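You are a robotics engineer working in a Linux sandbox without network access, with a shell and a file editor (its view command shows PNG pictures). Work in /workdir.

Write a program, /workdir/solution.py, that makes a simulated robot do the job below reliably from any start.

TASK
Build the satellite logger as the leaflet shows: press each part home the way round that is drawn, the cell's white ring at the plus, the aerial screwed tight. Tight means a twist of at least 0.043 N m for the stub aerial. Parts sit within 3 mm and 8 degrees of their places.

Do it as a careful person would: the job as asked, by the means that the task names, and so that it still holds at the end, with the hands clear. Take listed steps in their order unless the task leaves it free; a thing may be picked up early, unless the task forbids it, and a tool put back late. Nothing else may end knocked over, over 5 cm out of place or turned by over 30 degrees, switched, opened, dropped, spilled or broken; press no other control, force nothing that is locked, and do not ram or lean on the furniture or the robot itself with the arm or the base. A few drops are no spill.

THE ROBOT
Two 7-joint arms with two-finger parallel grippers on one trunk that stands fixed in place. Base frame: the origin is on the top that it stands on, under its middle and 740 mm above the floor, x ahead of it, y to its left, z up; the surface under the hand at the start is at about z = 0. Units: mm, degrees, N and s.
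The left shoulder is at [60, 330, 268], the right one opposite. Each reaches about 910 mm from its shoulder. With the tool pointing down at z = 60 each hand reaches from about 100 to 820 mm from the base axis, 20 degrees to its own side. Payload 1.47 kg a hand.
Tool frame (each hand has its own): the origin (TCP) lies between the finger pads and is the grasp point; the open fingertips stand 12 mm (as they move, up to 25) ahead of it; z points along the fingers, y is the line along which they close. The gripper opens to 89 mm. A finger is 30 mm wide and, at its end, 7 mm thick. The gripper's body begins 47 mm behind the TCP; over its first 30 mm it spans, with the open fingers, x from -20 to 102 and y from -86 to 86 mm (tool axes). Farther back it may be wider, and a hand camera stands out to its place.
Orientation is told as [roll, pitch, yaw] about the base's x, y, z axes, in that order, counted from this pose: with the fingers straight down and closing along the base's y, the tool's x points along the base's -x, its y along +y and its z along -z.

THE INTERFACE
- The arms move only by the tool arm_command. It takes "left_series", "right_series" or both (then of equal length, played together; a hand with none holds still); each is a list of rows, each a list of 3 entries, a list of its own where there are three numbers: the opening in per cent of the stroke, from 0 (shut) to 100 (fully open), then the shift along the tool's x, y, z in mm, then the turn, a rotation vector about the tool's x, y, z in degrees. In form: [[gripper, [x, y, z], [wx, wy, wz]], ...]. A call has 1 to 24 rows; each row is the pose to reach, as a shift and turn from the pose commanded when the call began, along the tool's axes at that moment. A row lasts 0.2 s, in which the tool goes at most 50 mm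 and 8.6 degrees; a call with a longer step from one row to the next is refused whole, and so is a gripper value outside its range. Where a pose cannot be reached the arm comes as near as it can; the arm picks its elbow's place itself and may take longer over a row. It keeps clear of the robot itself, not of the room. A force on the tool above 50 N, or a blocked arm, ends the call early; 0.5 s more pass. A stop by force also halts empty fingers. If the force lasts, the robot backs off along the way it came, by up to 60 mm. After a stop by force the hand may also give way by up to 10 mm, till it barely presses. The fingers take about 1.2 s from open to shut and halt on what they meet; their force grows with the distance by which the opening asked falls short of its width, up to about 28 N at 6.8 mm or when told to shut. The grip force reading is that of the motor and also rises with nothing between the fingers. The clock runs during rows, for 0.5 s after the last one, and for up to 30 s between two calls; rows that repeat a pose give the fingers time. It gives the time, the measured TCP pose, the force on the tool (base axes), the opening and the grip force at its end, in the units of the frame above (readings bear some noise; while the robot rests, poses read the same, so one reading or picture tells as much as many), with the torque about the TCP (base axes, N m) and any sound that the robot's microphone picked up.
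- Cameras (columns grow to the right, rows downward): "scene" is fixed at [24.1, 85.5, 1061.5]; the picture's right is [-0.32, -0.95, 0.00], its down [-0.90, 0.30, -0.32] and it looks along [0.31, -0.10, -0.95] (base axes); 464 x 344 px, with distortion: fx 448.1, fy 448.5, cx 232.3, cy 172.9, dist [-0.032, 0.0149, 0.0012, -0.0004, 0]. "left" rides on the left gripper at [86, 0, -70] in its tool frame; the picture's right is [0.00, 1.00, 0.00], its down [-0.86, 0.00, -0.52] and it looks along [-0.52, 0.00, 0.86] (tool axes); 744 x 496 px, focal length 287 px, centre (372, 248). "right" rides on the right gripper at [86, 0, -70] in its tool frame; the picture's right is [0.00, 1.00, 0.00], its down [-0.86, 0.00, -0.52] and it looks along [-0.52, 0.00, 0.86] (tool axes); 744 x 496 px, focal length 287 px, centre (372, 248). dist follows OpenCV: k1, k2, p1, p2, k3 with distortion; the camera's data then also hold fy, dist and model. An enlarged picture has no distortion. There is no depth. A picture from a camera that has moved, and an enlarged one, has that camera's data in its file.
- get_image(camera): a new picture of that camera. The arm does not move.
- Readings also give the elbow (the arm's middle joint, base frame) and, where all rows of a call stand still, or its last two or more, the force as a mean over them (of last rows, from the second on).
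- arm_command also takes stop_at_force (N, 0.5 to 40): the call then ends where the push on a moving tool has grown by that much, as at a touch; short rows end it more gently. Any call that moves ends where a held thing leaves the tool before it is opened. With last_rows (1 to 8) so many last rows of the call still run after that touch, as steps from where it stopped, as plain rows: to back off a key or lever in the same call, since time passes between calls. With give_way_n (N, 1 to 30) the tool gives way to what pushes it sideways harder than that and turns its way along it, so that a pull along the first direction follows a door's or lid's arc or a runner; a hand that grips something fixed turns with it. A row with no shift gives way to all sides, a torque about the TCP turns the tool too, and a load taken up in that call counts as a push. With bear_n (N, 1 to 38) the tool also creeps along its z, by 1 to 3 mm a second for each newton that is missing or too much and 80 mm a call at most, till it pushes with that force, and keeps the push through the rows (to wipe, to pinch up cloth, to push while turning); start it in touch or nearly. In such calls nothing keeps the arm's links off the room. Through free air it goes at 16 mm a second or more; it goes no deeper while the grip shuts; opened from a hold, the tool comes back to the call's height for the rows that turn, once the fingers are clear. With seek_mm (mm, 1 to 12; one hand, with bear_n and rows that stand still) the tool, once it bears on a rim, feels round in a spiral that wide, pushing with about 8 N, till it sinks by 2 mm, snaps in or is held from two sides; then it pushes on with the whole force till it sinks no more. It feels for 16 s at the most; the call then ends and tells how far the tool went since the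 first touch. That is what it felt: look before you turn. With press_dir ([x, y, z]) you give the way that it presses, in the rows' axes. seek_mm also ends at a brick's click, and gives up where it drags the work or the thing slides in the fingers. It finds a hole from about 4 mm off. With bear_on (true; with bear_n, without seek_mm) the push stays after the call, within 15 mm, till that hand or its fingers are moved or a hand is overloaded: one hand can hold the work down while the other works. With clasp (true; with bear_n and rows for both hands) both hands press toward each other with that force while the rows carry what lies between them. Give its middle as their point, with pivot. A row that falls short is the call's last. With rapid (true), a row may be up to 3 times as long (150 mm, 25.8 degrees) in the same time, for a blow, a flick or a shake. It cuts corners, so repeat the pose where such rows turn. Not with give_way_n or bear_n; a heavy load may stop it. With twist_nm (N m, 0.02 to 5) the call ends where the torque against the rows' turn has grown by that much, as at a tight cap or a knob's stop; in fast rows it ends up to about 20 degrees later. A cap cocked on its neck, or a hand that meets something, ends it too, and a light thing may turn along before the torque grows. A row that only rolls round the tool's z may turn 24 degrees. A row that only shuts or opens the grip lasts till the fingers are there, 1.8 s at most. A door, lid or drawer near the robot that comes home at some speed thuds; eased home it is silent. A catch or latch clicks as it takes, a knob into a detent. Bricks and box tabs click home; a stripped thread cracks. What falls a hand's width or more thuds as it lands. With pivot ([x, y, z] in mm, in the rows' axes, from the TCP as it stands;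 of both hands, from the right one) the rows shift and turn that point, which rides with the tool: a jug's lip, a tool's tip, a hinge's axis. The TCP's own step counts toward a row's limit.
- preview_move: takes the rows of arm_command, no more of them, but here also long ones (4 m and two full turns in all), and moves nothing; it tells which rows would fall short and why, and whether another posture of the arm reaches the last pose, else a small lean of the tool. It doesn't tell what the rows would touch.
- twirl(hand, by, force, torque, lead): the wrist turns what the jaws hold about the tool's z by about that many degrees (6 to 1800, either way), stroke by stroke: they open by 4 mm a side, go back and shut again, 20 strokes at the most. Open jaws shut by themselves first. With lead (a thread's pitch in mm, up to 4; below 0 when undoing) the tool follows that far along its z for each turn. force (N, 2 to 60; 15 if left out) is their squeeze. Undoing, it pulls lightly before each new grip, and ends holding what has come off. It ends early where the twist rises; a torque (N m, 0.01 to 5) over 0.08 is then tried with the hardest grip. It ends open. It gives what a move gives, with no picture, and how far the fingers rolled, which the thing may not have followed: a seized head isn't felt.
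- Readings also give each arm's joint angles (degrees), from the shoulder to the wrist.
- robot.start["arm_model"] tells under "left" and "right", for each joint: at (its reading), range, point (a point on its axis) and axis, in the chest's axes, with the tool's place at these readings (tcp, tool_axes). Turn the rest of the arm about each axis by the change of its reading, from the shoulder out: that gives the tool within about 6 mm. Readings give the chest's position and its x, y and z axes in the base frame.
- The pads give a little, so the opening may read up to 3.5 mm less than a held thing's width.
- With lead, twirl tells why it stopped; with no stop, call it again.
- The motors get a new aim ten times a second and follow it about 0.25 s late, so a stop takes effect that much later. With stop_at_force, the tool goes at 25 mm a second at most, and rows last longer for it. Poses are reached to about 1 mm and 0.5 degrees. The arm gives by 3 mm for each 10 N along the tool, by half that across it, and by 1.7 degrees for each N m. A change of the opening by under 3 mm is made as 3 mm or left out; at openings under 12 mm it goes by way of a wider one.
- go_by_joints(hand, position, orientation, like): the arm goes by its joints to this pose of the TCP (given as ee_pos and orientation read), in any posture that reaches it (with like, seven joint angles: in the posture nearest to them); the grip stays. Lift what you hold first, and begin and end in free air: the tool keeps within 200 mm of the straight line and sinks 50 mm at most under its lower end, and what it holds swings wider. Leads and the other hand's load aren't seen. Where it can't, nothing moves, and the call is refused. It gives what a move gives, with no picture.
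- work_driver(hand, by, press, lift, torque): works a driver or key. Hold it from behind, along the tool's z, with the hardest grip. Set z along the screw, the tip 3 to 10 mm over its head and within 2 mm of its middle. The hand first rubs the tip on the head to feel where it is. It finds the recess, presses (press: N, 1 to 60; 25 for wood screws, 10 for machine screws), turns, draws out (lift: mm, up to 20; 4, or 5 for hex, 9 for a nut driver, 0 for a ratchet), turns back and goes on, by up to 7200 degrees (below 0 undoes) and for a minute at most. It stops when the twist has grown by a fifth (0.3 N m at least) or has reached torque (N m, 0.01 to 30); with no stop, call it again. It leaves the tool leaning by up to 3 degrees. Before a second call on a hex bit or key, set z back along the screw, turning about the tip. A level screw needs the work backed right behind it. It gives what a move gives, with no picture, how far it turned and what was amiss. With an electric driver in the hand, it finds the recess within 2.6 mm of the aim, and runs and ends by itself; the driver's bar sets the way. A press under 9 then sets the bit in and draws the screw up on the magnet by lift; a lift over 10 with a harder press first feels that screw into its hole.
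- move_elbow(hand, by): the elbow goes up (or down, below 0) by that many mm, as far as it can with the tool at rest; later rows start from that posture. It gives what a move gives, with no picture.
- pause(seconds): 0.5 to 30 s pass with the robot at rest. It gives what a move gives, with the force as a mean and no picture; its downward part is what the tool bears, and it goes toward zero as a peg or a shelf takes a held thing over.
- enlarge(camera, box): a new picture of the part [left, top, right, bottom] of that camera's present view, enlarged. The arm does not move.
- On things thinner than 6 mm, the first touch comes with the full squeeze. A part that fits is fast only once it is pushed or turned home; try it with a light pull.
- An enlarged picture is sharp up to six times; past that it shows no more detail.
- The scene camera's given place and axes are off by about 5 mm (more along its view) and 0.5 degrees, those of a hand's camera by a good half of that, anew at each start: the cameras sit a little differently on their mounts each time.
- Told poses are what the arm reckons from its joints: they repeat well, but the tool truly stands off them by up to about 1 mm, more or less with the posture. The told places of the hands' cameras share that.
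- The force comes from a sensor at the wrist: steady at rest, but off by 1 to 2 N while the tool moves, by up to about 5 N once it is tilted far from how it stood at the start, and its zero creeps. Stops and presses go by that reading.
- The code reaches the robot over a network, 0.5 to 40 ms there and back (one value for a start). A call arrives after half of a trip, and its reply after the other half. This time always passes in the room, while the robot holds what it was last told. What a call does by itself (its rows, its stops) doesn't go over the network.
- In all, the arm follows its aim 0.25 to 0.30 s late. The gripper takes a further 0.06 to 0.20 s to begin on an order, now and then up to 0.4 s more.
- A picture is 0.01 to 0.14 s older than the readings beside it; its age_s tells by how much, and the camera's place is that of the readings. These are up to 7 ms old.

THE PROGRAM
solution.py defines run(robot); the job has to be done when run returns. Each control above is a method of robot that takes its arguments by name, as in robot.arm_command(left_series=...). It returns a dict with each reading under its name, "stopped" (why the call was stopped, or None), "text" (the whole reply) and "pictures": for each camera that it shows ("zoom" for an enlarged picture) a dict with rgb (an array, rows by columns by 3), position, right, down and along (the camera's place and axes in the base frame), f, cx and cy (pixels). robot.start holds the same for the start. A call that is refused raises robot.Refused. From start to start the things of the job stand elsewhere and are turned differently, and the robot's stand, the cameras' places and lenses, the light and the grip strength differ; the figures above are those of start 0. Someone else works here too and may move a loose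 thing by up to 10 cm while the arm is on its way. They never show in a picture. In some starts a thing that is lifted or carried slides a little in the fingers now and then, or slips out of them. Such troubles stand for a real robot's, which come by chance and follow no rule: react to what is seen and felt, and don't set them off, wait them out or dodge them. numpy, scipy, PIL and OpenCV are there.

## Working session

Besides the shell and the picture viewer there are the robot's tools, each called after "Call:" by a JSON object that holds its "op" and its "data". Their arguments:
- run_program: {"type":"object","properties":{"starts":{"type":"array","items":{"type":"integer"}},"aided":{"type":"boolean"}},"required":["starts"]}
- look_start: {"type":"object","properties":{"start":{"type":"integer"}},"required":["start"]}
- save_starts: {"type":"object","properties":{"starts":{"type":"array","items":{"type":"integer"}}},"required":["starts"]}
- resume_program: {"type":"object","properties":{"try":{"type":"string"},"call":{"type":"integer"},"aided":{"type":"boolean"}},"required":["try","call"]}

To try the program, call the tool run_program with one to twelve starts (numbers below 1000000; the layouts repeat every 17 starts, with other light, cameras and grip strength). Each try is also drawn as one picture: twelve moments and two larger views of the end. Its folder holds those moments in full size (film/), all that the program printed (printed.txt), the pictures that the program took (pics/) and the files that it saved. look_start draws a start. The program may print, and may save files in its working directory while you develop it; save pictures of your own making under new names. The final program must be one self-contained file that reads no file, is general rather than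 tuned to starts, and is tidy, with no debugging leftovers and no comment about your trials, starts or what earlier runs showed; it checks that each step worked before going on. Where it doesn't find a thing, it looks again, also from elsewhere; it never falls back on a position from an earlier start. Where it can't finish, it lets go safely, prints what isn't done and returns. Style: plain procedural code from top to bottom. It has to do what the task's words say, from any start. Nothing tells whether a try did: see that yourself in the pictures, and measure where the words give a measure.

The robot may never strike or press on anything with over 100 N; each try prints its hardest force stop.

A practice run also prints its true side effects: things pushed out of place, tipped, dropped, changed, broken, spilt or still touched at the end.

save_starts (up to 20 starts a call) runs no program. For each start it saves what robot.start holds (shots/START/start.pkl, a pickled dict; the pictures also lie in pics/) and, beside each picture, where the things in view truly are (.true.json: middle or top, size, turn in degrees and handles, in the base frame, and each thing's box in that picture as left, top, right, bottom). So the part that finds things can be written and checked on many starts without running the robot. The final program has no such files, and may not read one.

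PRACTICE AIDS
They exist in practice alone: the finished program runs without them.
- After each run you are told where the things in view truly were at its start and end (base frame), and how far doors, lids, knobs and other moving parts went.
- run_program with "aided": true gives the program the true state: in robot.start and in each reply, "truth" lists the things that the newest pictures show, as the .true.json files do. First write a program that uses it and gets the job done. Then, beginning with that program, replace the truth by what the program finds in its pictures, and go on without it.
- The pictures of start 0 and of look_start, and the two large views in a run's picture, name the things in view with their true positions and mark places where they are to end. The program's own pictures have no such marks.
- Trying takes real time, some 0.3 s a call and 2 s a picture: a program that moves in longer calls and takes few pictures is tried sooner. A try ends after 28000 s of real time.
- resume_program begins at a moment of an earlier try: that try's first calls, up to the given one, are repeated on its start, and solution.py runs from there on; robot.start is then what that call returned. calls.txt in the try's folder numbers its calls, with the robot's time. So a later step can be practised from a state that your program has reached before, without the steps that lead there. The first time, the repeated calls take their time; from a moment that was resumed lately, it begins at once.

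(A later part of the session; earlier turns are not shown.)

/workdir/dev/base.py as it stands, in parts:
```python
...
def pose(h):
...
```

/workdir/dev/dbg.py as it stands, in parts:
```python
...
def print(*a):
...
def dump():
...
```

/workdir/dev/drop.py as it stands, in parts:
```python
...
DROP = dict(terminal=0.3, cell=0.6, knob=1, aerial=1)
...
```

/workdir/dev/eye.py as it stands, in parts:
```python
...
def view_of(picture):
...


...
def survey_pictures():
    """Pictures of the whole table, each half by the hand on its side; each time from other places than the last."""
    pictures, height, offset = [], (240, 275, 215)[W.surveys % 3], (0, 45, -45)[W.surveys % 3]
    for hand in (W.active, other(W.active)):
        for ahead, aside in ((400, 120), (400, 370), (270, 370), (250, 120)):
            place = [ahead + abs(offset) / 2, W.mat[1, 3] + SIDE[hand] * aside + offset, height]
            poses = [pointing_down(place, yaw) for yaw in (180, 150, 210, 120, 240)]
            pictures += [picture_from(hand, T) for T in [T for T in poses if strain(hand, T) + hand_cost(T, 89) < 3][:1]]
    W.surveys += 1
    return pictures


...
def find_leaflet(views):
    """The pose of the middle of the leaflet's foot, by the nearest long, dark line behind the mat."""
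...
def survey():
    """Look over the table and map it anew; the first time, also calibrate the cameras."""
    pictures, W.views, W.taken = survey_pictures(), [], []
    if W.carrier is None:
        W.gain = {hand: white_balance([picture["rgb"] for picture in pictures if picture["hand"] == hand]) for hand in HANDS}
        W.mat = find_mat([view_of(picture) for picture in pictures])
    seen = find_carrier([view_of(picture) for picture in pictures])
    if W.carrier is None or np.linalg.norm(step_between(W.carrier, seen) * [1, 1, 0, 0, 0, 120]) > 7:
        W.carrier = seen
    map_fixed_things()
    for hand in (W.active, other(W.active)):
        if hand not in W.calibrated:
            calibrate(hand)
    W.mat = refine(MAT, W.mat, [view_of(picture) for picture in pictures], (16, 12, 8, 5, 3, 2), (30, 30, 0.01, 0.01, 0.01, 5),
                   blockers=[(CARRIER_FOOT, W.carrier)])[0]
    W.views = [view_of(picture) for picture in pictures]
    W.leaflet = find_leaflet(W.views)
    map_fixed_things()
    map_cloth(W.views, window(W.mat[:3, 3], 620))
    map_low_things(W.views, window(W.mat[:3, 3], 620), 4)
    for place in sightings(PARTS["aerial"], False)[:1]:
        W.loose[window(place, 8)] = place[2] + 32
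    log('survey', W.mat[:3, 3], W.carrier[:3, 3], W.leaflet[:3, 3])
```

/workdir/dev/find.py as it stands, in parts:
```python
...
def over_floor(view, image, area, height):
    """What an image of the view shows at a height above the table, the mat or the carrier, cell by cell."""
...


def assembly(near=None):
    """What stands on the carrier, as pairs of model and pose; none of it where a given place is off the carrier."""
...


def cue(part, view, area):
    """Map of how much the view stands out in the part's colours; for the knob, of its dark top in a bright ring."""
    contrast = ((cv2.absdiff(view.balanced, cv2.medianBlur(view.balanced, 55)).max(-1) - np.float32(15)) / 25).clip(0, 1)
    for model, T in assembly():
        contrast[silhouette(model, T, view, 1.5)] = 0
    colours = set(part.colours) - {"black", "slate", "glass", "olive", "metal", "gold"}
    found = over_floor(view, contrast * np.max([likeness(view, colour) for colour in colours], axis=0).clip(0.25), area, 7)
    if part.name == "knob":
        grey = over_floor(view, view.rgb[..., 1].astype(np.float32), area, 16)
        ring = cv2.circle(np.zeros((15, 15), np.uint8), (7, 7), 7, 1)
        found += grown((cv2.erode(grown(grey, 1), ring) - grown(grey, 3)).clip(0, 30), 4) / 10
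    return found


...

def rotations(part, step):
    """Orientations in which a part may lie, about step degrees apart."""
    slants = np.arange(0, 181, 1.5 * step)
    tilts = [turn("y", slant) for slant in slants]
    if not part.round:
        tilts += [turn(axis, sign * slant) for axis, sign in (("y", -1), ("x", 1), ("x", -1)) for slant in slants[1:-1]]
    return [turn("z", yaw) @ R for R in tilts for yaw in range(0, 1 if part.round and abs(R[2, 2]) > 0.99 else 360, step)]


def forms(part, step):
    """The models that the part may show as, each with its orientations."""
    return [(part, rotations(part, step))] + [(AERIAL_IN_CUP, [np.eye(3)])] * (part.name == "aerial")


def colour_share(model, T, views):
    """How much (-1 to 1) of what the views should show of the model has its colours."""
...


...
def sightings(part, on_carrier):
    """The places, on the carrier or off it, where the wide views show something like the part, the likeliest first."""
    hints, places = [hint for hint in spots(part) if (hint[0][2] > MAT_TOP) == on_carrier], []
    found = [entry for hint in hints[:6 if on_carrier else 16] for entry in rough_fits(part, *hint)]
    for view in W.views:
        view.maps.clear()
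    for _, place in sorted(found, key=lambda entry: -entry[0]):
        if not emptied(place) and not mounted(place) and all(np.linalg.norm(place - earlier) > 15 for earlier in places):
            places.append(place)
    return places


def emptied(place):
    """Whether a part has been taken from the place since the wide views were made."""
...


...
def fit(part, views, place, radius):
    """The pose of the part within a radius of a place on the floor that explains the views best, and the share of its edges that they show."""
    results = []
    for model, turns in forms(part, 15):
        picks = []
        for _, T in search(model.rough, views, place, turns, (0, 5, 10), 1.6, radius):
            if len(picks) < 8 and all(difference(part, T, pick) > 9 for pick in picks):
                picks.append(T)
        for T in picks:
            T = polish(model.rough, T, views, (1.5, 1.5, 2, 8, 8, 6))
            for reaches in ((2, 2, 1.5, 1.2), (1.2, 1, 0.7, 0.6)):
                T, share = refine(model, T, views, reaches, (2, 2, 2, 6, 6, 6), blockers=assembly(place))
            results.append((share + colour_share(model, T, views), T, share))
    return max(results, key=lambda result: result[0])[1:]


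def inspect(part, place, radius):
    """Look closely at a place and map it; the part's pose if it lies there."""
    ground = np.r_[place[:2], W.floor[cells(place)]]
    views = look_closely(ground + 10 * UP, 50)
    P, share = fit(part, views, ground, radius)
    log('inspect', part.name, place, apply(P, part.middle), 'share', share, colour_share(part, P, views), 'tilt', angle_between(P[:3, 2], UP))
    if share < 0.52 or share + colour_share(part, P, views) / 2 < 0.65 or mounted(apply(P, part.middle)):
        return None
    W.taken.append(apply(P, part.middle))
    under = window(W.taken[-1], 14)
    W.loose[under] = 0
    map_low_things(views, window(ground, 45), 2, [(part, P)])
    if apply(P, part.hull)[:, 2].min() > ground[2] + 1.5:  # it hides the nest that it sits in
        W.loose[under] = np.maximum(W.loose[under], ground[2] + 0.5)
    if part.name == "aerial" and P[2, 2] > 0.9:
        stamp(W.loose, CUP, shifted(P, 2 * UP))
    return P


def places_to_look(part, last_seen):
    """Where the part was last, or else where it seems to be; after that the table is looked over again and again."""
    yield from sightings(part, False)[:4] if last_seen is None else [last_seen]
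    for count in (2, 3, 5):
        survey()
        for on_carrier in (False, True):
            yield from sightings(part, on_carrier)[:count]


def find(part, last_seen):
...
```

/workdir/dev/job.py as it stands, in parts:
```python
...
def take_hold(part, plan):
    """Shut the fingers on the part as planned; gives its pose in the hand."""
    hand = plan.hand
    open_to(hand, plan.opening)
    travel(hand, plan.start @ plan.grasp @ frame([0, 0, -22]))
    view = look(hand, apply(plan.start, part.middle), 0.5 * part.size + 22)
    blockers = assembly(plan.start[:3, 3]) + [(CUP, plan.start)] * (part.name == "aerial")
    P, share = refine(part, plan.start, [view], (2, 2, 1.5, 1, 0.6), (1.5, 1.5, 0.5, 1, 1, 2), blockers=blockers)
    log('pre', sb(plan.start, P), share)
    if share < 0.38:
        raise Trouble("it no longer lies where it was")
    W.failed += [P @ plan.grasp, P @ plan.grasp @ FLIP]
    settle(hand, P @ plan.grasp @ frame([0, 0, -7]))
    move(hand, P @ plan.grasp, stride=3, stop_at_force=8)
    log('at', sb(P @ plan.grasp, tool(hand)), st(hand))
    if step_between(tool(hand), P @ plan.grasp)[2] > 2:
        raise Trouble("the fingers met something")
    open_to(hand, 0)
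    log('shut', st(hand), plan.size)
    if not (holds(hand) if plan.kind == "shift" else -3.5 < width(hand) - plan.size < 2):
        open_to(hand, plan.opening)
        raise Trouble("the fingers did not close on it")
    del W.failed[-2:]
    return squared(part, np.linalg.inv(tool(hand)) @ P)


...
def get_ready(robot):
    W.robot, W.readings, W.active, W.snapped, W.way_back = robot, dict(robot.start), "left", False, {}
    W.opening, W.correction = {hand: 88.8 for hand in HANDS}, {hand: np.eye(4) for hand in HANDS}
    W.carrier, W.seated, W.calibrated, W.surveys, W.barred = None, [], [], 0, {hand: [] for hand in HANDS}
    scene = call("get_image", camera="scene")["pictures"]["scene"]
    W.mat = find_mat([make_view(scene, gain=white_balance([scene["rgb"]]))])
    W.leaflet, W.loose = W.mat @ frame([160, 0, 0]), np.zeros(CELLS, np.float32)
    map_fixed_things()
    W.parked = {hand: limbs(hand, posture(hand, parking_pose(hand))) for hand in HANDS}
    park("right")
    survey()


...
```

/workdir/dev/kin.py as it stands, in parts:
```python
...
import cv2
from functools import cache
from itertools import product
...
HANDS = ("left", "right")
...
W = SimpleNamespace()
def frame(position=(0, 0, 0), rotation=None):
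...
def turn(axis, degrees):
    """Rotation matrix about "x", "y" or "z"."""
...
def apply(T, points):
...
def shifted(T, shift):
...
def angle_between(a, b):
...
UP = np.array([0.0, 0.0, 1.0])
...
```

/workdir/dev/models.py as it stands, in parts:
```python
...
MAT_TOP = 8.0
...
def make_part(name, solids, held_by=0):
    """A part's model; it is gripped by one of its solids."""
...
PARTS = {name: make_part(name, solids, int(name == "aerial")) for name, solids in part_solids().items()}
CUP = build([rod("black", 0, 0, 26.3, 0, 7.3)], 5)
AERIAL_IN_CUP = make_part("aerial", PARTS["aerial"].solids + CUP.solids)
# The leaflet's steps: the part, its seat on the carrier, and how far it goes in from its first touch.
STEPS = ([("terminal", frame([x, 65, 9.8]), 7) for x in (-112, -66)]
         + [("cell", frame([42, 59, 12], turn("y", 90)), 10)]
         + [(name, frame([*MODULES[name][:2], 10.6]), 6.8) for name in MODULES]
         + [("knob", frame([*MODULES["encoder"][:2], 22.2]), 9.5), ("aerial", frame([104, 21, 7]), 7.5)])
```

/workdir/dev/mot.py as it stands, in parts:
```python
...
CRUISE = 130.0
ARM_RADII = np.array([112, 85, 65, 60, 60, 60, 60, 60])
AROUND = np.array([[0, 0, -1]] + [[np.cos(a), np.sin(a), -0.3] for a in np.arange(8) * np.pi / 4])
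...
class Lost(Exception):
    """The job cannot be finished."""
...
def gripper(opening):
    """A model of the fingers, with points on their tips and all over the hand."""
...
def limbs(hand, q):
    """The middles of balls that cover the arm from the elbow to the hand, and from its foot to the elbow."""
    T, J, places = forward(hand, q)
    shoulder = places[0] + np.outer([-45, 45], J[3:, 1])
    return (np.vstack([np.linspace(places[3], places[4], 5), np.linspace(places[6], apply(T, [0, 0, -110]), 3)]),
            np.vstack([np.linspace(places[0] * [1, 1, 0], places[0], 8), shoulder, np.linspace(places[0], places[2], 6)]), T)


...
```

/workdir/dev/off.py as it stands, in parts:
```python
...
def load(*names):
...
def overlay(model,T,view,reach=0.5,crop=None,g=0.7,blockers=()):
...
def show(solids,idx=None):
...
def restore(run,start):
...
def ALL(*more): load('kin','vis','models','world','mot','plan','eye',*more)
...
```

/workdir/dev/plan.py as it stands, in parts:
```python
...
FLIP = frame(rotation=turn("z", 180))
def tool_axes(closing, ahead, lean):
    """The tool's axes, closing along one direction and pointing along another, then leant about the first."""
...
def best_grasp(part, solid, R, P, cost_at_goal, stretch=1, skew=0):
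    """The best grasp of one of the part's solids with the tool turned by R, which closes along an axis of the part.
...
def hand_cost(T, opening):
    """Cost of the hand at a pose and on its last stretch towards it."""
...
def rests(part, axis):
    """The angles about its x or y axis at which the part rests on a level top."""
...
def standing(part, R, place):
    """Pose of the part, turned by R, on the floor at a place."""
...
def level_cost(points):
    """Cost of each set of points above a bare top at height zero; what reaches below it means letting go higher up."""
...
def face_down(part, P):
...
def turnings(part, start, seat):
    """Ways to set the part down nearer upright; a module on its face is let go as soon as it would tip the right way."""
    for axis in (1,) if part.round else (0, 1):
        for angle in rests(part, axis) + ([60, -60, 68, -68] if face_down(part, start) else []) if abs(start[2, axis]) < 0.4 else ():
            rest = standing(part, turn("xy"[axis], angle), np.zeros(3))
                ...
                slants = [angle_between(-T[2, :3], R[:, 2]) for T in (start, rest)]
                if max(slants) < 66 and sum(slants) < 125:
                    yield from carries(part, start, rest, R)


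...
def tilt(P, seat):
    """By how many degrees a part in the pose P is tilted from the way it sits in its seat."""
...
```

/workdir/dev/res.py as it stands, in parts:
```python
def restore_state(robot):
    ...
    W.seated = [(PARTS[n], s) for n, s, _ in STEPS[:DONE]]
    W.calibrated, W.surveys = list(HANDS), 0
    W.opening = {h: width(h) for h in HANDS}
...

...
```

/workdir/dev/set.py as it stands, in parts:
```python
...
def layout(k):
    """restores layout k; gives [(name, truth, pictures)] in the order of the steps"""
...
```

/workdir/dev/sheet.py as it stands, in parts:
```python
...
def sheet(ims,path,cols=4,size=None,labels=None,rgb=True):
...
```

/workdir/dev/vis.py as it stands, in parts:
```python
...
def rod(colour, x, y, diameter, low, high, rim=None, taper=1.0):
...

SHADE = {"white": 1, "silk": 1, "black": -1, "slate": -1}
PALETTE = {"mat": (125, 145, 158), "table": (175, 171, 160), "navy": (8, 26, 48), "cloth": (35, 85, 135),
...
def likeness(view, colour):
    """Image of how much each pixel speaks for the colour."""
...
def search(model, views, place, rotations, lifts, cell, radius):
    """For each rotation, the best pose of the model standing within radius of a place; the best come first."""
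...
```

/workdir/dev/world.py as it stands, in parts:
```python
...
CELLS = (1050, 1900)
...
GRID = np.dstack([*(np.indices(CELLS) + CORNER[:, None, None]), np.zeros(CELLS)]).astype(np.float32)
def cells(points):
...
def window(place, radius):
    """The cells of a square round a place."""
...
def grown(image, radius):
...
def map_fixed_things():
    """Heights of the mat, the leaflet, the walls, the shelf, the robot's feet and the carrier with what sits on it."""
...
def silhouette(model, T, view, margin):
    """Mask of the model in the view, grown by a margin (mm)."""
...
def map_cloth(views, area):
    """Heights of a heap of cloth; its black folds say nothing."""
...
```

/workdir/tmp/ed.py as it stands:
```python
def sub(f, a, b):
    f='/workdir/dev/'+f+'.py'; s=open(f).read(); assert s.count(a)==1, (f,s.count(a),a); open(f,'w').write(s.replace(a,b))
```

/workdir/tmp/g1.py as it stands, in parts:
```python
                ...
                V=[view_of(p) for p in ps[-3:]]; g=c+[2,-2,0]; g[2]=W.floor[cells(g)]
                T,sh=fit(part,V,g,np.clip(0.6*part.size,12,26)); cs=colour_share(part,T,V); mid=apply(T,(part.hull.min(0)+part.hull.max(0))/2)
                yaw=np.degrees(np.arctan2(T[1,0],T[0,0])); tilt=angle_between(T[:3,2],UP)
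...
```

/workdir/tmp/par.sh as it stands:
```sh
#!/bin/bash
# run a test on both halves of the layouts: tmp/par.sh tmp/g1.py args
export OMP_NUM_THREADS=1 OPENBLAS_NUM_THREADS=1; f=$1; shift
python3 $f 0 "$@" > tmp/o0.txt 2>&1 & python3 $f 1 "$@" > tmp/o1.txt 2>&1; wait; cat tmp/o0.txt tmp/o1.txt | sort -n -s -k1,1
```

```bash
cd /workdir && cat > tmp/m5.py <<'EOF'
exec(open('dev/off.py').read()); ALL('find')
def log(*a): pass
pics=restore('041',86); W.leaflet=frame([521.93,112.69,0],W.mat[:3,:3]); W.seated=[(PARTS[n],s) for n,s,_ in STEPS[:4]]; map_fixed_things(); W.loose[:]=0
V=[view_of(p) for p in pics if 905<p['call']<=919]; part=PARTS['controller']
P,sh=fit(part,V,np.array([386,210,8.]),26); print(P,sh,apply(P,part.hull)[:,2].min())
W.active='left'; seat=W.carrier@STEPS[4][1]
for dz in (0,0.5,1,2):
  T=sorted(turnings(part,shifted(P,dz*UP),seat),key=lambda t:t.cost)
  print(dz,[(round(float(t.cost),1),t.hand,round(tilt(t.goal,seat)),round(angle_between((P@t.grasp)[:3,2],-UP)),round(t.size),round(float(apply(t.goal,part.hull)[:,2].min()),1)) for t in T[:5]])
for lean in (105,110,115,120,125,130,135,-115,-120,-125):
    R=tool_axes(np.eye(3)[1],-UP,lean); rest=standing(part,turn('y',68*np.sign(lean)),np.zeros(3)); 
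    for rest in (standing(part,turn('y',68),np.zeros(3)),standing(part,turn('y',-68),np.zeros(3))):
      sl=[round(angle_between(-T[2,:3],R[:,2])) for T in (P,rest)]
      if max(sl)>70: continue
      g=best_grasp(part,part.solids[1],R,P,lambda tips: level_cost(apply(rest,tips))+np.where(tips[...,2].max(1)>-1,np.inf,0))
      print(lean,sl,round(g.cost,1),g.pose[:3,3],[(round(float(hand_cost(P@G,g.opening)),1),round(float(apply(P@G,gripper(round(g.opening)).points)[:,2].min()-8),1),round(float(apply(rest@G,gripper(45).points)[:,2].min()),1)) for G in (g.pose,g.pose@FLIP)])
EOF
python3 tmp/m5.py; grep -n "drop\|plan\|down\|inspect" runs/041_start8[58]/log.txt | grep -E "tilt (6|7)[0-9]\.|tilt 17[0-9]" | grep -E "plan|share 0.[6-9]" | sed -E 's/ +/ /g' | cut -c12-150
```

```text
[[ -0.68   0.73   0.02 385.94]
 [  0.73   0.68   0.01 210.41]
 [ -0.01   0.02  -1.    11.73]
 [  0.     0.     0.     1.  ]] 0.7984863837232063 8.168363487336064
0 [(inf, 'left', 60, 55, 40, 65.2), (inf, 'left', 68, 55, 40, 45.0), (inf, 'left', 68, 50, 40, 56.8)]
0.5 [(inf, 'left', 60, 55, 40, 65.2), (inf, 'left', 68, 55, 40, 45.0), (inf, 'left', 68, 50, 40, 56.8)]
1 [(inf, 'left', 60, 55, 40, 65.2), (inf, 'left', 68, 55, 40, 45.0), (inf, 'left', 68, 50, 40, 56.8)]
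2 [(inf, 'left', 60, 55, 40, 65.2), (inf, 'left', 68, 55, 40, 45.0), (inf, 'left', 68, 50, 40, 56.8)]
110 [70, 42] 4.0 [ 15.56   0.   -24.18] [(inf, -51.7, -13.0), (inf, -2.9, -13.0)]
115 [65, 47] 4.3 [ 14.43   0.   -25.77] [(inf, -40.1, -14.2), (1.2, 4.9, -19.7)]
120 [60, 52] 4.4 [ 12.49   0.   -26.95] [(inf, -29.2, -15.7), (1.0, 4.9, -32.1)]
125 [55, 57] 4.5 [ 10.46   0.   -27.95] [(inf, -18.6, -17.1), (0.9, 4.9, -44.2)]
130 [50, 62] 4.6 [  8.34   0.   -28.77] [(inf, -7.8, -18.2), (0.7, 5.0, -56.0)]
135 [45, 67] 4.6 [  8.29   0.   -29.41] [(0.6, 3.1, -17.6), (0.6, 5.0, -66.2)]
-115 [65, 47] 4.3 [-14.43   0.   -25.77] [(inf, 4.9, -19.7), (inf, -38.5, -14.2)]
-120 [60, 52] 4.4 [-12.49   0.   -26.95] [(inf, 4.9, -32.1), (inf, -27.8, -15.7)]
-125 [55, 57] 4.5 [-10.46   0.   -27.95] [(inf, 4.9, -44.2), (inf, -17.2, -17.1)]
art85/log.txt:199:[691 1184] inspect sensor [383.18 108.46 15.6 ] [386.74 111.72 12.01] share 0.73 0.58 tilt 179.88
art85/log.txt:200:[691 1184] plan sensor left turn 22.62 lean 59.93 to tilt 70.74 [383.99 177.66 40.58]
art85/log.txt:206:[747 1308] inspect sensor [437.35 30.52 10.91] [438.94 31.13 11.74] share 0.71 0.55 tilt 179.88
art85/log.txt:207:[747 1308] plan sensor right turn 21.98 lean 59.97 to tilt 70.74 [ 437.34 -168.83 40.58]
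art85/log.txt:212:[783 1369] inspect sensor [ 438.57 -169.93 36.07] [ 439.96 -171.35 15.8 ] share 0.72 0.55 tilt 70.54
art85/log.txt:312:[1053 1820] inspect charger [ 153.15 -216.41 4.39] [ 151.07 -217.5 4.16] share 0.84 0.77 tilt 175.78
art85/log.txt:313:[1053 1820] plan charger right shift 23.89 lean 30.0 to tilt 175.78 [ 423.12 -234.59 13.09]
art85/log.txt:318:[1086 1874] inspect charger [ 423.12 -234.31 12.77] [ 422.88 -232.85 12.64] share 0.81 0.8 tilt 176.22
art85/log.txt:319:[1086 1874] plan charger right turn 20.1 lean 61.22 to tilt 68.0 [ 414.66 -239.26 37.98]
art88/log.txt:46:[250 469] inspect terminal [ 417.41 -245.85 17.01] [ 417.69 -245.74 16.62] share 0.77 0.95 tilt 179.08
art88/log.txt:228:[870 1556] inspect sensor [356.08 101.81 11.55] [356.39 101.49 11.91] share 0.68 0.78 tilt 179.72
art88/log.txt:229:[870 1556] plan sensor left shift 29.82 lean 15.0 to tilt 179.72 [437.02 62. 9.75]
art88/log.txt:236:[893 1598] plan sensor left turn 23.42 lean 50.0 to tilt 68.0 [379.34 130.86 37.67]
art88/log.txt:244:[920 1648] plan sensor right turn 21.12 lean 52.52 to tilt 68.0 [ 391. -227.69 34.64]
art88/log.txt:323:[1173 2100] inspect memory [242.92 81.41 11.47] [243.99 79.16 12.44] share 0.72 0.87 tilt 179.17
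art88/log.txt:324:[1173 2100] plan memory left turn 22.51 lean 49.19 to tilt 68.0 [376.93 128.24 35.09]
art88/log.txt:386:[1343 2366] inspect charger [379.14 132.18 31.82] [378.47 128.4 13.14] share 0.79 0.86 tilt 175.26
art88/log.txt:387:[1343 2366] plan charger left turn 21.48 lean 45.52 to tilt 72.61 [380.94 126.86 32.84]
art88/log.txt:392:[1383 2428] inspect charger [380.56 127.7 30.68] [382.78 131.19 17.09] share 0.77 0.47 tilt 72.4
```

```bash
cd /workdir && python3 - <<'EOF'
exec(open('/workdir/tmp/ed.py').read())
sub('mot','''np.linspace(places[6], apply(T, [0, 0, -110]), 3)]),''','''apply(T, np.outer((-110, -150, -200, -250), UP))]),''')
sub('mot','ARM_RADII = np.array([112, 85, 65, 60, 60, 60, 60, 60])','ARM_RADII = np.array([112, 85, 65, 60, 60, 60, 60, 50, 50])')
sub('eye','''    W.leaflet = find_leaflet(W.views)
''','''    if W.surveys == 1:
        W.leaflet = find_leaflet(W.views)
''')
sub('plan','''        for angle in rests(part, axis) + ([60, -60, 68, -68] if face_down(part, start) else []) if abs(start[2, axis]) < 0.4 else ():''',
'''        steep = min(75, np.degrees(np.arctan2(part.bounds.half[1 - axis], part.middle[2])) - 13)
        angles = rests(part, axis) + [steep, -steep, steep - 7, 7 - steep] * int(face_down(part, start))
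        for angle in angles if abs(start[2, axis]) < 0.4 else ():''')
sub('plan','if max(slants) < 66 and','if max(slants) < 70 and')
sub('job','''    blockers = assembly(plan.start[:3, 3]) + [(CUP''','''    blockers = assembly(plan.start[:3, 3]) + [(CUP''')
EOF
python3 tmp/m5.py | head -8 | tail -4; python3 tmp/m2.py | grep tilt | sed 's/np.float64//g'
cat > tmp/m6.py <<'EOF'
exec(open('dev/off.py').read()); ALL('find')
import re,glob
def log(*a): pass
KEY=dict(charger='charging'); half=int(sys.argv[1]); out=[]
for d in (sorted(glob.glob('runs/041_start*'))+['runs/040_start83','runs/039_start69','runs/039_start71','runs/040_start81'])[half::2]:
    run,s=d[5:8],int(d.split('start')[1]); pics=restore(run,s); done=0; last=0
    for l in open(d+'/log.txt'):
        done+='DONE' in l
        m=re.match(r'\[(\d+) \d+\] survey',l)
        if not m: continue
        ps=[p for p in pics if last<p['call']<=int(m[1]) and p['point'] is None]; last=int(m[1])
        name=STEPS[done][0]
        tr=[tuple(t['centre']) for p in ps for t in p['truth'] if KEY.get(name,name) in t['name']]
        tr=[c for c in set(tr) if not any(np.linalg.norm(c-apply(W.carrier@se,[0,0,3]))<6 for _,se,_ in STEPS[:done])]
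        out.append(dict(run=run,s=s,call=last,done=done,name=name,truth=tr,pics=[{k:v for k,v in p.items() if k not in('rgb','fingers','truth')} for p in ps],state={k:getattr(W,k) for k in('mat','gain','correction','carrier','leaflet')}))
pickle.dump(out,open(f'tmp/surveys{half}.pkl','wb')); print(len(out))
EOF
tmp/par.sh tmp/m6.py
```

```text
0 [(12.9, 'left', 75, 45, 40, 15.6), (13.1, 'left', 75, 40, 40, 16.7), (13.6, 'left', 68, 45, 40, 18.4), (14.2, 'right', 75, 40, 40, 16.7), (14.4, 'left', 75, 55, 40, 27.1)]
0.5 [(12.9, 'left', 75, 45, 40, 15.6), (13.1, 'left', 75, 40, 40, 16.7), (13.6, 'left', 68, 45, 40, 18.4), (14.2, 'right', 75, 40, 40, 16.7), (14.4, 'left', 75, 55, 40, 27.1)]
1 [(12.8, 'left', 75, 40, 40, 16.7), (12.9, 'left', 75, 45, 40, 15.6), (13.1, 'left', 75, 40, 40, 16.7), (13.3, 'right', 75, 40, 40, 16.7), (13.6, 'left', 68, 45, 40, 18.4)]
2 [(12.6, 'left', 75, 40, 40, 16.7), (12.8, 'left', 75, 45, 40, 15.6), (13.1, 'right', 75, 40, 40, 16.7), (13.1, 'left', 75, 40, 40, 16.7), (13.6, 'left', 68, 45, 40, 18.4)]
   tilt 180 30 [((11.9), 70, 45, 20, (11.5)), ((12.0), 70, 45, 20, (11.5)), ((12.3), 70, 45, 20, (11.5)), ((12.7), 68, 65, 5, (13.5))]
   tilt 176 24 [((12.2), 75, 65, 40, (11.7)), ((12.4), 75, 45, 40, (15.6)), ((12.5), 75, 60, 40, (14.6)), ((12.6), 75, 40, 40, (16.7))]
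   tilt 180 29 [((11.9), 75, 65, 22, (12.1)), ((12.2), 75, 60, 22, (13.3)), ((12.3), 75, 45, 22, (15.4)), ((12.4), 75, 50, 22, (16.2))]
   tilt 180 66 [((12.3), 75, 65, 5, (11.1)), ((12.3), 75, 45, 12, (15.5)), ((12.5), 75, 40, 12, (16.5)), ((12.5), 75, 60, 5, (12.9))]
   tilt 180 30 [((10.8), 75, 65, 5, (2.7)), ((11.2), 75, 45, 25, (9.8)), ((11.3), 75, 40, 25, (10.9)), ((11.5), 75, 60, 25, (7.8))]
   tilt 180 69 [((11.5), 75, 60, 5, (7.3)), ((11.6), 75, 45, 17, (11.6)), ((11.7), 75, 65, 5, (8.1)), ((11.7), 75, 40, 17, (12.6))]
   tilt 175 61 [((11.8), 75, 60, 14, (11.1)), ((11.9), 75, 55, 14, (12.2)), ((12.0), 75, 65, 5, (10.2)), ((12.0), 75, 45, 14, (13.1))]
   tilt 119 41 [((5.5), 52, 4, 22, (0.0)), ((5.6), 52, 9, 22, (0.0)), ((5.6), 52, 29, 22, (0.0)), ((5.6), 52, 29, 22, (0.0))]
28
32
```

```bash
cd /workdir && python3 - <<'EOF'
exec(open('/workdir/tmp/ed.py').read())
s=open('dev/find.py').read()
i=s.index('def cue(part'); j=s.index('def rotations(')
s=s[:i]+'''def contrast(view):
    """Image of how much each pixel stands out from those around it; what stands on the carrier does not count."""
    image = ((cv2.absdiff(view.balanced, cv2.medianBlur(view.balanced, 55)).max(-1) - np.float32(15)) / 25).clip(0, 1)
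    for model, T in assembly():
        image[silhouette(model, T, view, 1.5)] = 0
    return image


def cue(part, view, area):
    """Map of how much the view stands out in the part's colours; for the knob, of its dark top in a bright ring."""
    colours = set(part.colours) - {"black", "slate", "glass", "olive", "metal", "gold"}
    found = over_floor(view, contrast(view) * np.max([likeness(view, colour) for colour in colours], axis=0).clip(0.25), area, 7)
    if part.name == "knob":
        grey = over_floor(view, view.rgb[..., 1].astype(np.float32), area, 16)
        ring = cv2.circle(np.zeros((15, 15), np.uint8), (7, 7), 7, 1)
        found += grown((cv2.erode(grown(grey, 1), ring) - grown(grey, 3)).clip(0, 30), 4) / 10
    return found


def blended(map_of):
    """One map out of those that map_of(view, area) makes of the wide views; the nearest view counts most."""
    area, total, weight = window(W.mat[:3, 3], 620), 0, 1e-9
    for view in W.views:
        seen = over_floor(view, 1 - silhouette(*view.blockers[0], view, 3).astype(np.float32), area, 7) > 0.99
        nearness = seen * (400 / np.linalg.norm(GRID[area] - view.pose[:3, 3], axis=-1)) ** 8
        total, weight = total + nearness * map_of(view, area), weight + nearness
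    result = np.zeros(CELLS, np.float32)
    result[area] = total / weight * (weight > 1e-2)
    return cv2.GaussianBlur(result * ((W.fixed <= MAT_TOP) | (W.floor > MAT_TOP)), (0, 0), 5)


def spots(merit):
    """The places on the floor where a map has its peaks, each with its merit, the best first."""
    peaks = (merit == grown(merit, 12)) & (merit > 0.05) & (GRID[..., 0] > 0)
    found = zip(GRID[peaks] + W.floor[peaks][:, None] * UP, merit[peaks])
    return sorted((spot for spot in found if not emptied(spot[0])), key=lambda spot: -spot[1])


'''+s[j:]
s=s.replace('''    hints, places = [hint for hint in spots(part) if (hint[0][2] > MAT_TOP) == on_carrier], []
''','''    hints, places = [hint for hint in spots(blended(partial(cue, part))) if (hint[0][2] > MAT_TOP) == on_carrier], []
''')
open('dev/find.py','w').write(s)
sub('kin','from functools import cache','from functools import cache, partial')
EOF
cat > tmp/m7.py <<'EOF'
exec(open('dev/off.py').read()); ALL('find')
def log(*a): pass
half=int(sys.argv[1]); S=pickle.load(open(f'tmp/surveys{half}.pkl','rb')); before=None; R=[]
for e in S:
    vars(W).update(e['state']); W.seated=[(PARTS[n],s) for n,s,_ in STEPS[:e['done']]]; W.taken=[]; map_fixed_things()
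    for p in e['pics']: p['rgb']=cv2.imdecode(p['jpg'],1); p['fingers']=(gripper(round(p['width'])),p['tool'])
    W.views=[view_of(p) for p in e['pics']]
    now=blended(lambda view,area: over_floor(view,contrast(view),area,7))
    col=blended(partial(cue,PARTS[e['name']]))
    if e['call']>100: R.append((e['s'],e['call'],e['name'],e['truth'],now.astype(np.float16),before.astype(np.float16),col.astype(np.float16),W.floor.astype(np.float16),W.loose.astype(np.uint8) if 0 else None))
    before=now
    for p in e['pics']: del p['rgb']
pickle.dump(R,open(f'tmp/nov{half}.pkl','wb'))
EOF
tmp/par.sh tmp/m7.py; cat > tmp/m8.py <<'EOF'
exec(open('dev/off.py').read()); ALL('find')
W.taken=[]; prev=None
for half in (0,1):
  for s,call,name,truth,now,before,col,floor,_ in pickle.load(open(f'tmp/nov{half}.pkl','rb')):
    now,before,col,W.floor=[x.astype(np.float32) for x in (now,before,col,floor)]
    if prev==(s,name,truth): continue
    prev=(s,name,truth); out=[]
    for merit in (now-grown(before,3),now-grown(before,6),now*(1-1.5*grown(before,4)),(now-grown(before,3)).clip(0)*(0.3+col/(now+0.05))):
        sp=spots(merit); r=[(i,round(np.linalg.norm(p[:2]-c[:2])),round(float(m),2)) for i,(p,m) in enumerate(sp) for c in truth if np.linalg.norm(p[:2]-c[:2])<24][:1]
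        f=[(round(float(m),2),p[:2].astype(int).tolist()) for p,m in sp if all(np.linalg.norm(p[:2]-c[:2])>=24 for c in truth)][:1]
        out.append(str(r[0] if r else None))
    print(s,call,name[:5],[[int(x) for x in c] for c in truth],*out,f)
EOF
python3 tmp/m8.py
```

```text
85 205 termi [[170, -172, 7]] (0, 4, 0.97) (0, 4, 0.96) (0, 4, 0.96) (0, 3, 1.18) [(0.23, [546, -273])]
85 640 senso [[350, 71, 17]] (2, 2, 0.56) (2, 2, 0.48) (3, 4, 0.49) (2, 2, 0.32) [(0.45, [27, 472])]
85 738 senso [[438, 31, 14]] (0, 1, 0.94) (0, 1, 0.94) (0, 1, 0.94) (0, 1, 0.66) [(0.24, [307, -663])]
85 1040 charg [[152, -218, 6]] (0, 3, 0.97) (0, 3, 0.97) (0, 3, 0.97) (0, 8, 0.97) [(0.23, [545, -273])]
85 1349 encod [[284, -286, 21]] (0, 6, 0.94) (0, 6, 0.94) (0, 6, 0.94) (0, 10, 0.94) [(0.45, [27, 472])]
85 1467 knob [[296, -183, 39]] (0, 0, 0.62) (0, 0, 0.59) (0, 0, 0.61) (0, 1, 1.19) [(0.26, [331, -548])]
87 241 termi [[403, 145, 15]] (0, 3, 0.92) (0, 4, 0.89) (0, 4, 0.9) (0, 2, 1.1) [(0.29, [530, 88])]
87 686 recei [[331, 153, 16]] (0, 2, 0.97) (0, 2, 0.97) (0, 2, 0.97) (0, 6, 1.06) [(0.44, [98, 585])]
87 804 contr [[274, 159, 14]] (0, 9, 0.98) (0, 9, 0.98) (0, 9, 0.98) (0, 18, 0.89) [(0.28, [34, 597])]
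87 1467 senso [[397, 211, 14]] (0, 2, 0.96) (0, 2, 0.96) (0, 2, 0.96) (0, 1, 0.96) [(0.68, [429, 267])]
87 1724 charg [[368, -86, 14]] (1, 5, 0.81) (1, 5, 0.81) (1, 5, 0.81) (0, 4, 0.82) [(0.44, [101, 585])]
87 2036 knob [[129, -19, 8]] (0, 7, 0.87) (0, 7, 0.86) (0, 7, 0.86) (0, 9, 0.5) [(0.25, [333, -448])]
87 2362 aeria [[393, -150, 14]] (0, 14, 0.92) (0, 9, 0.89) (0, 16, 0.91) (0, 7, 1.01) [(0.27, [332, -449])]
83 1093 aeria [[276, -68, 38]] (1, 6, 0.5) (1, 7, 0.47) (2, 6, 0.5) (0, 6, 0.6) [(0.45, [105, 584])]
71 130 termi [[325, -211, 17], [427, -245, 15]] (0, 2, 0.8) (0, 3, 0.77) (0, 3, 0.78) (0, 2, 0.95) [(0.19, [343, 211])]
86 220 termi [[243, 43, 42]] (51, 1, 0.1) (37, 1, 0.1) (58, 21, 0.17) (17, 1, 0.12) [(0.46, [547, 327])]
86 541 cell [[371, -122, 17]] None None None (0, 23, 0.95) [(0.46, [100, 585])]
86 802 contr [[357, 215, 19]] (0, 14, 0.92) (0, 16, 0.9) (0, 14, 0.91) (0, 18, 0.77) [(0.27, [391, 0])]
86 1440 senso [[341, 178, 14]] (5, 4, 0.56) (6, 5, 0.52) (6, 12, 0.5) (1, 2, 0.52) [(0.54, [438, 147])]
86 2015 encod [[277, -206, 18]] (0, 6, 0.94) (0, 7, 0.9) (0, 7, 0.92) (0, 7, 0.88) [(0.46, [101, 585])]
86 2212 knob [[293, -9, 39]] (0, 1, 0.7) (0, 3, 0.64) (0, 3, 0.67) (0, 1, 0.38) [(0.24, [307, -553])]
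86 2540 aeria [[294, -190, 14]] (0, 12, 0.91) (0, 12, 0.91) (0, 12, 0.91) (0, 8, 0.91) [(0.39, [392, -56])]
88 238 termi [[418, -245, 18]] (0, 8, 0.44) (1, 9, 0.25) (0, 9, 0.4) (0, 7, 0.49) [(0.2, [389, -295])]
88 527 recei [[359, 123, 16]] (0, 6, 0.92) (0, 5, 0.9) (0, 6, 0.91) (0, 5, 1.04) [(0.4, [25, 470])]
88 621 recei [[452, 121, 16]] (0, 3, 0.96) (0, 4, 0.96) (0, 3, 0.96) (0, 5, 1.08) [(0.2, [311, -650])]
88 1164 memor [[243, 80, 14]] (0, 1, 0.73) (0, 0, 0.71) (0, 1, 0.7) (0, 3, 0.62) [(0.24, [311, -122])]
88 1556 encod [[370, -234, 16]] (0, 4, 0.96) (0, 4, 0.96) (0, 4, 0.96) (0, 5, 0.92) [(0.42, [26, 470])]
88 1750 knob [[321, -171, 39]] (0, 4, 0.57) (0, 7, 0.54) (0, 11, 0.53) (0, 1, 0.94) [(0.2, [310, -651])]
88 2084 aeria [[304, -226, 17]] (0, 5, 0.88) (0, 6, 0.86) (0, 6, 0.86) (0, 4, 1.01) [(0.39, [399, -285])]
69 214 termi [[454, -126, 18]] (0, 2, 0.92) (0, 2, 0.92) (0, 2, 0.92) (0, 1, 1.05) [(0.16, [325, -460])]
81 191 termi [[403, 23, 15]] (0, 3, 0.99) (0, 3, 0.99) (0, 3, 0.99) (0, 1, 1.18) [(0.32, [501, 122])]
81 429 recei [[327, 144, 16]] (0, 1, 0.98) (0, 1, 0.98) (0, 1, 0.98) (0, 12, 1.05) [(0.43, [173, -625])]
81 527 recei [[320, 146, 16]] (4, 14, 0.4) (9, 14, 0.25) (11, 20, 0.29) (0, 14, 0.4) [(0.3, [210, -630])]
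81 591 recei [[323, 145, 16]] None None None None [(0.37, [543, 121])]
81 687 recei [[321, 144, 16]] None None (52, 22, 0.17) None [(0.42, [114, 533])]
81 749 recei [[324, 146, 16]] None None (102, 20, 0.13) None [(0.3, [210, -629])]
81 813 recei [[324, 144, 16]] None None (208, 24, 0.05) None [(0.39, [544, 120])]
81 875 recei [[323, 145, 16]] None None (123, 23, 0.09) None [(0.43, [171, -627])]
81 933 recei [[324, 145, 16]] None None None None [(0.3, [210, -629])]
```

```bash
cd /workdir && python3 - <<'EOF'
exec(open('/workdir/tmp/ed.py').read())
s=open('dev/find.py').read()
i=s.index('def places_to_look')
s=s[:i]+'''def newcomers(part):
    """The places where something in the part's colours has turned up between the last two surveys."""
    before, now = W.contrasts[-2:]
    merit = (now - grown(before, 3)).clip(0) * (0.3 + blended(partial(cue, part)) / (now + 0.05))
    return [place for place, strength in spots(merit) if strength > 0.25]


def places_to_look(part, last_seen):
    """Places with how far off each may be: where the part was last or seems to be, then what new surveys suggest."""
    near = np.clip(0.6 * part.size, 12, 26)
    yield from product(sightings(part, False)[:4], [near]) if last_seen is None else [(last_seen, 32)]
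    for count in (2, 3, 5):
        survey()
        yield from product(newcomers(part)[:2], [near + 5])
        for on_carrier in (False, True):
            yield from product(sightings(part, on_carrier)[:count], [near])


def find(part, last_seen):
    for place, radius in places_to_look(part, last_seen):
        P = inspect(part, place, radius)
        if P is not None:
            return P
    raise Lost("it is nowhere to be seen")
'''
open('dev/find.py','w').write(s)
sub('eye','''    map_cloth(W.views''','''    W.contrasts.append(blended(lambda view, area: over_floor(view, contrast(view), area, 7)))
    map_cloth(W.views''')
sub('job','W.carrier, W.seated, W.calibrated, W.surveys, W.barred = None, [], [], 0, {hand: [] for hand in HANDS}','W.carrier, W.seated, W.calibrated, W.contrasts, W.barred = None, [], [], [], {hand: [] for hand in HANDS}')
sub('eye','''    pictures, height, offset = [], (240, 275, 215)[W.surveys % 3], (0, 45, -45)[W.surveys % 3]''','''    pictures, (height, offset) = [], ((240, 0), (275, 45), (215, -45))[len(W.contrasts) % 3]''')
sub('eye','''    W.surveys += 1
''','')
sub('eye','if W.surveys == 1:','if not W.contrasts:')
sub('res','W.calibrated, W.surveys = list(HANDS), 0','W.calibrated, W.contrasts = list(HANDS), []')
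EOF
cat > tmp/m9.py <<'EOF'
exec(open('dev/set.py').read())
import re
half=int(sys.argv[1]); out=[]
def keep(tag,t,ps,done):
    out.append(dict(tag=tag,truth=t,done=done,pics=[{k:v for k,v in p.items() if k not in('rgb','fingers','truth','label')} for p in ps],state={k:getattr(W,k) for k in('mat','gain','correction','carrier','leaflet')}))
for k in range(half,17,2):
    for n,t,ps in layout(k):
        if n=='knob': keep(k,t,ps[-3:],11)
for s in (85,86,87,88)[half::2]:
    pics=restore('041',s); L=open(f'runs/041_start{s}/log.txt').read()
    c0=int(re.search(r'\[(\d+) \d+\] TEST DROP knob',L)[1]); c1=int(re.search(r'\[(\d+) \d+\] DONE knob',L)[1])
    ps=[p for p in pics if c0+3<p['call']<=c1]; t=[t for p in ps for t in p['truth'] if 'knob' in t['name']][-1]
    ps=[p for p in ps if p['point'] is not None]
    for i in range(0,len(ps),3):
        near=np.linalg.norm(ps[i]['point'][:2]-t['centre'][:2])<32
        if near or i%2==0: keep(s,t if near else None,ps[i:i+3],11)
pickle.dump(out,open(f'tmp/knob{half}.pkl','wb')); print(len(out))
EOF
tmp/par.sh tmp/m9.py
cat > tmp/n1.py <<'EOF'
exec(open('dev/off.py').read()); ALL('find')
def log(*a): pass
half=int(sys.argv[1]); part=PARTS['knob']; ims=[]; false=[]
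for e in pickle.load(open(f'tmp/knob{half}.pkl','rb')):
    vars(W).update(e['state']); W.seated=[(PARTS[n],s) for n,s,_ in STEPS[:e['done']]]; W.taken=[]; map_fixed_things()
    for p in e['pics']: p['rgb']=cv2.imdecode(p['jpg'],1); p['fingers']=(gripper(round(p['width'])),p['tool'])
    V=[view_of(p) for p in e['pics']]; g=e['pics'][0]['point'].copy(); g[2]=W.floor[cells(g)]; t=e['truth']
    r=fit(part,V,g,17 if t is None or np.linalg.norm(g[:2]-t['centre'][:2])<15 else 32); P,sh=r[:2]; cs=r[2] if len(r)>2 else colour_share(part,P,V); tl=round(angle_between(P[:3,2],UP))
    if t is None: false.append('%.2f/%.2f'%(sh,cs)); continue
    err=np.linalg.norm(apply(P,[0,0,8])-t['centre'])
    print(e['tag'],'T'*int(g[2]<1),'%.2f/%.2f'%(sh,cs),'err %.1f'%err,tl,t['tilt'],'BAD'*int(err>3 or abs(tl-t['tilt'])>15),end='; ')
    if e['tag']>20: ims+=[overlay(part,P,v,0.6,22) for v in V]
print(); print(99,'false',*sorted(false)[::-1])
if ims: sheet(ims[:12],f'tmp/o{half}.png',6,(250,250))
EOF
tmp/par.sh tmp/n1.py
```

```text
32
32
0  0.71/0.37 err 0.6 0 0 ; 2 T 0.75/0.22 err 1.6 1 0 ; 4  0.71/0.35 err 1.1 1 0 ; 6 T 0.73/0.35 err 1.1 1 0 ; 8  0.72/0.38 err 0.7 0 0 ; 10 T 0.71/0.26 err 0.1 0 0 ; 12 T 0.72/0.35 err 1.0 1 0 ; 14  0.73/0.35 err 1.0 1 0 ; 16  0.76/0.23 err 0.9 1 0 ; 85  0.18/0.18 err 22.5 1 180 BAD; 85  0.30/0.26 err 1.4 6 180 BAD; 85  0.17/0.14 err 17.3 24 180 BAD; 
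1  0.71/0.38 err 0.9 0 0 ; 3  0.76/0.37 err 1.4 0 0 ; 5  0.73/0.39 err 0.7 1 0 ; 7 T 0.73/0.34 err 0.3 1 0 ; 9  0.74/0.36 err 1.1 1 0 ; 11  0.73/0.39 err 0.6 1 0 ; 13  0.76/0.40 err 1.4 0 0 ; 15  0.78/0.38 err 1.2 1 0 ; 86  0.27/0.14 err 22.0 21 88 BAD; 86  0.18/0.19 err 9.0 13 88 BAD; 88  0.17/0.26 err 16.5 19 180 BAD; 88  0.14/0.24 err 10.4 22 180 BAD; 88  0.12/0.28 err 13.4 16 180 BAD; 
99 false 0.46/0.10 0.36/0.04 0.33/0.15 0.32/0.04 0.27/0.31 0.23/0.04 0.23/0.03 0.21/0.33 0.21/0.30 0.21/-0.00 0.19/0.32 0.19/0.07 0.18/0.00 0.17/0.18 0.16/0.30 0.15/0.31 0.15/0.14 0.15/0.08 0.13/0.18 0.11/0.08
99 false 0.32/0.12 0.26/0.14 0.25/0.07 0.20/0.29 0.19/0.32 0.18/0.34 0.18/0.32 0.18/0.29 0.17/0.13 0.16/0.31 0.16/0.30 0.16/0.27 0.15/0.19 0.15/0.19 0.14/0.17 0.14/-0.00 0.13/0.09 0.12/0.00 0.10/0.20
```

```bash
cd /workdir && python3 - <<'EOF'
exec(open('/workdir/tmp/ed.py').read())
sub('vis','SHADE = {"white": 1, "silk": 1, "black": -1, "slate": -1}','SHADE = {"white": 1, "silk": 1, "black": -1, "slate": -1, "hole": -1}')
sub('models','''AERIAL_IN_CUP = make_part("aerial", PARTS["aerial"].solids + CUP.solids)
''','''# Other looks of a part, each with the tilt at which it has it: the knob mirrors the bright ceiling with whatever faces up.
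GUISES = [(make_part("aerial", PARTS["aerial"].solids + CUP.solids), 0),
          (make_part("knob", [rod("mirror", 0, 0, 15.5, 0, 15.9, "metal"), PARTS["knob"].solids[1]]), 90),
          (make_part("knob", [rod("metal", 0, 0, 15.5, 0, 15.9, "mirror"), rod("hole", 0, 0, 7.6, -0.1, 0)]), 180)]
''')
sub('find','''    return [(part, rotations(part, step))] + [(AERIAL_IN_CUP, [np.eye(3)])] * (part.name == "aerial")''',
'''    turns = rotations(part, step)
    return [(part, turns)] + [(model, [R for R in turns if abs(angle_between(R[2], UP) - slant) < 1]) for model, slant in GUISES if model.name == part.name]''')
sub('find','''and the share of its edges that they show."""''','''and the shares of its edges and its colours that they show."""''')
sub('find','''            results.append((share + colour_share(model, T, views), T, share))
    return max(results, key=lambda result: result[0])[1:]''','''            results.append((T, share, colour_share(model, T, views)))
    return max(results, key=lambda result: sum(result[1:]))''')
sub('find','''    P, share = fit(part, views, ground, radius)
    log('inspect', part.name, place, apply(P, part.middle), 'share', share, colour_share(part, P, views), 'tilt', angle_between(P[:3, 2], UP))
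    if share < 0.52 or share + colour_share(part, P, views) / 2 < 0.65 or''','''    P, share, colours = fit(part, views, ground, radius)
    log('inspect', part.name, place, apply(P, part.middle), 'share', share, colours, 'tilt', angle_between(P[:3, 2], UP))
    if share < 0.52 or share + colours / 2 < 0.65 or''')
EOF
sed -i 's/T,sh=fit(part,V,g,np.clip(0.6\*part.size,12,26)); cs=colour_share(part,T,V);/T,sh,cs=fit(part,V,g,np.clip(0.6*part.size,12,26));/' tmp/g1.py
tmp/par.sh tmp/n1.py; python3 -c "
import cv2,numpy as np
a=[cv2.imread('tmp/o%d.png'%k) for k in (0,1)]; cv2.imwrite('tmp/o.png',np.vstack(a))"
```

```text
0  0.71/0.37 err 0.6 0 0 ; 2 T 0.75/0.22 err 1.6 1 0 ; 4  0.71/0.35 err 1.1 1 0 ; 6 T 0.73/0.35 err 1.1 1 0 ; 8  0.72/0.38 err 0.7 0 0 ; 10 T 0.71/0.26 err 0.1 0 0 ; 12 T 0.72/0.35 err 1.0 1 0 ; 14  0.73/0.35 err 1.0 1 0 ; 16  0.76/0.23 err 0.9 1 0 ; 85  0.67/0.41 err 0.9 179 180 ; 85  0.61/0.40 err 1.4 178 180 ; 85  0.53/0.44 err 0.6 174 180 ; 
1  0.71/0.38 err 0.9 0 0 ; 3  0.76/0.37 err 1.4 0 0 ; 5  0.73/0.39 err 0.7 1 0 ; 7 T 0.73/0.34 err 0.3 1 0 ; 9  0.74/0.36 err 1.1 1 0 ; 11  0.73/0.39 err 0.6 1 0 ; 13  0.76/0.40 err 1.4 0 0 ; 15  0.78/0.38 err 1.2 1 0 ; 86  0.59/0.36 err 1.2 91 88 ; 86  0.50/0.46 err 1.3 87 88 ; 88  0.62/0.40 err 1.0 177 180 ; 88  0.50/0.39 err 1.3 171 180 ; 88  0.57/0.39 err 1.6 172 180 ; 
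99 false 0.82/0.58 0.46/0.10 0.42/-0.01 0.37/0.23 0.32/0.21 0.27/0.31 0.24/0.21 0.23/0.04 0.22/0.19 0.21/0.33 0.21/0.30 0.21/0.09 0.21/-0.00 0.19/0.32 0.19/0.07 0.18/0.00 0.17/0.18 0.16/0.30 0.15/0.31 0.11/0.08
99 false 0.47/-0.05 0.31/0.61 0.30/0.05 0.27/-0.10 0.26/0.21 0.22/0.24 0.21/0.14 0.20/0.29 0.19/0.32 0.19/0.10 0.18/0.34 0.18/0.32 0.18/0.29 0.16/0.31 0.16/0.30 0.16/0.27 0.15/0.19 0.14/-0.00 0.10/0.20
```

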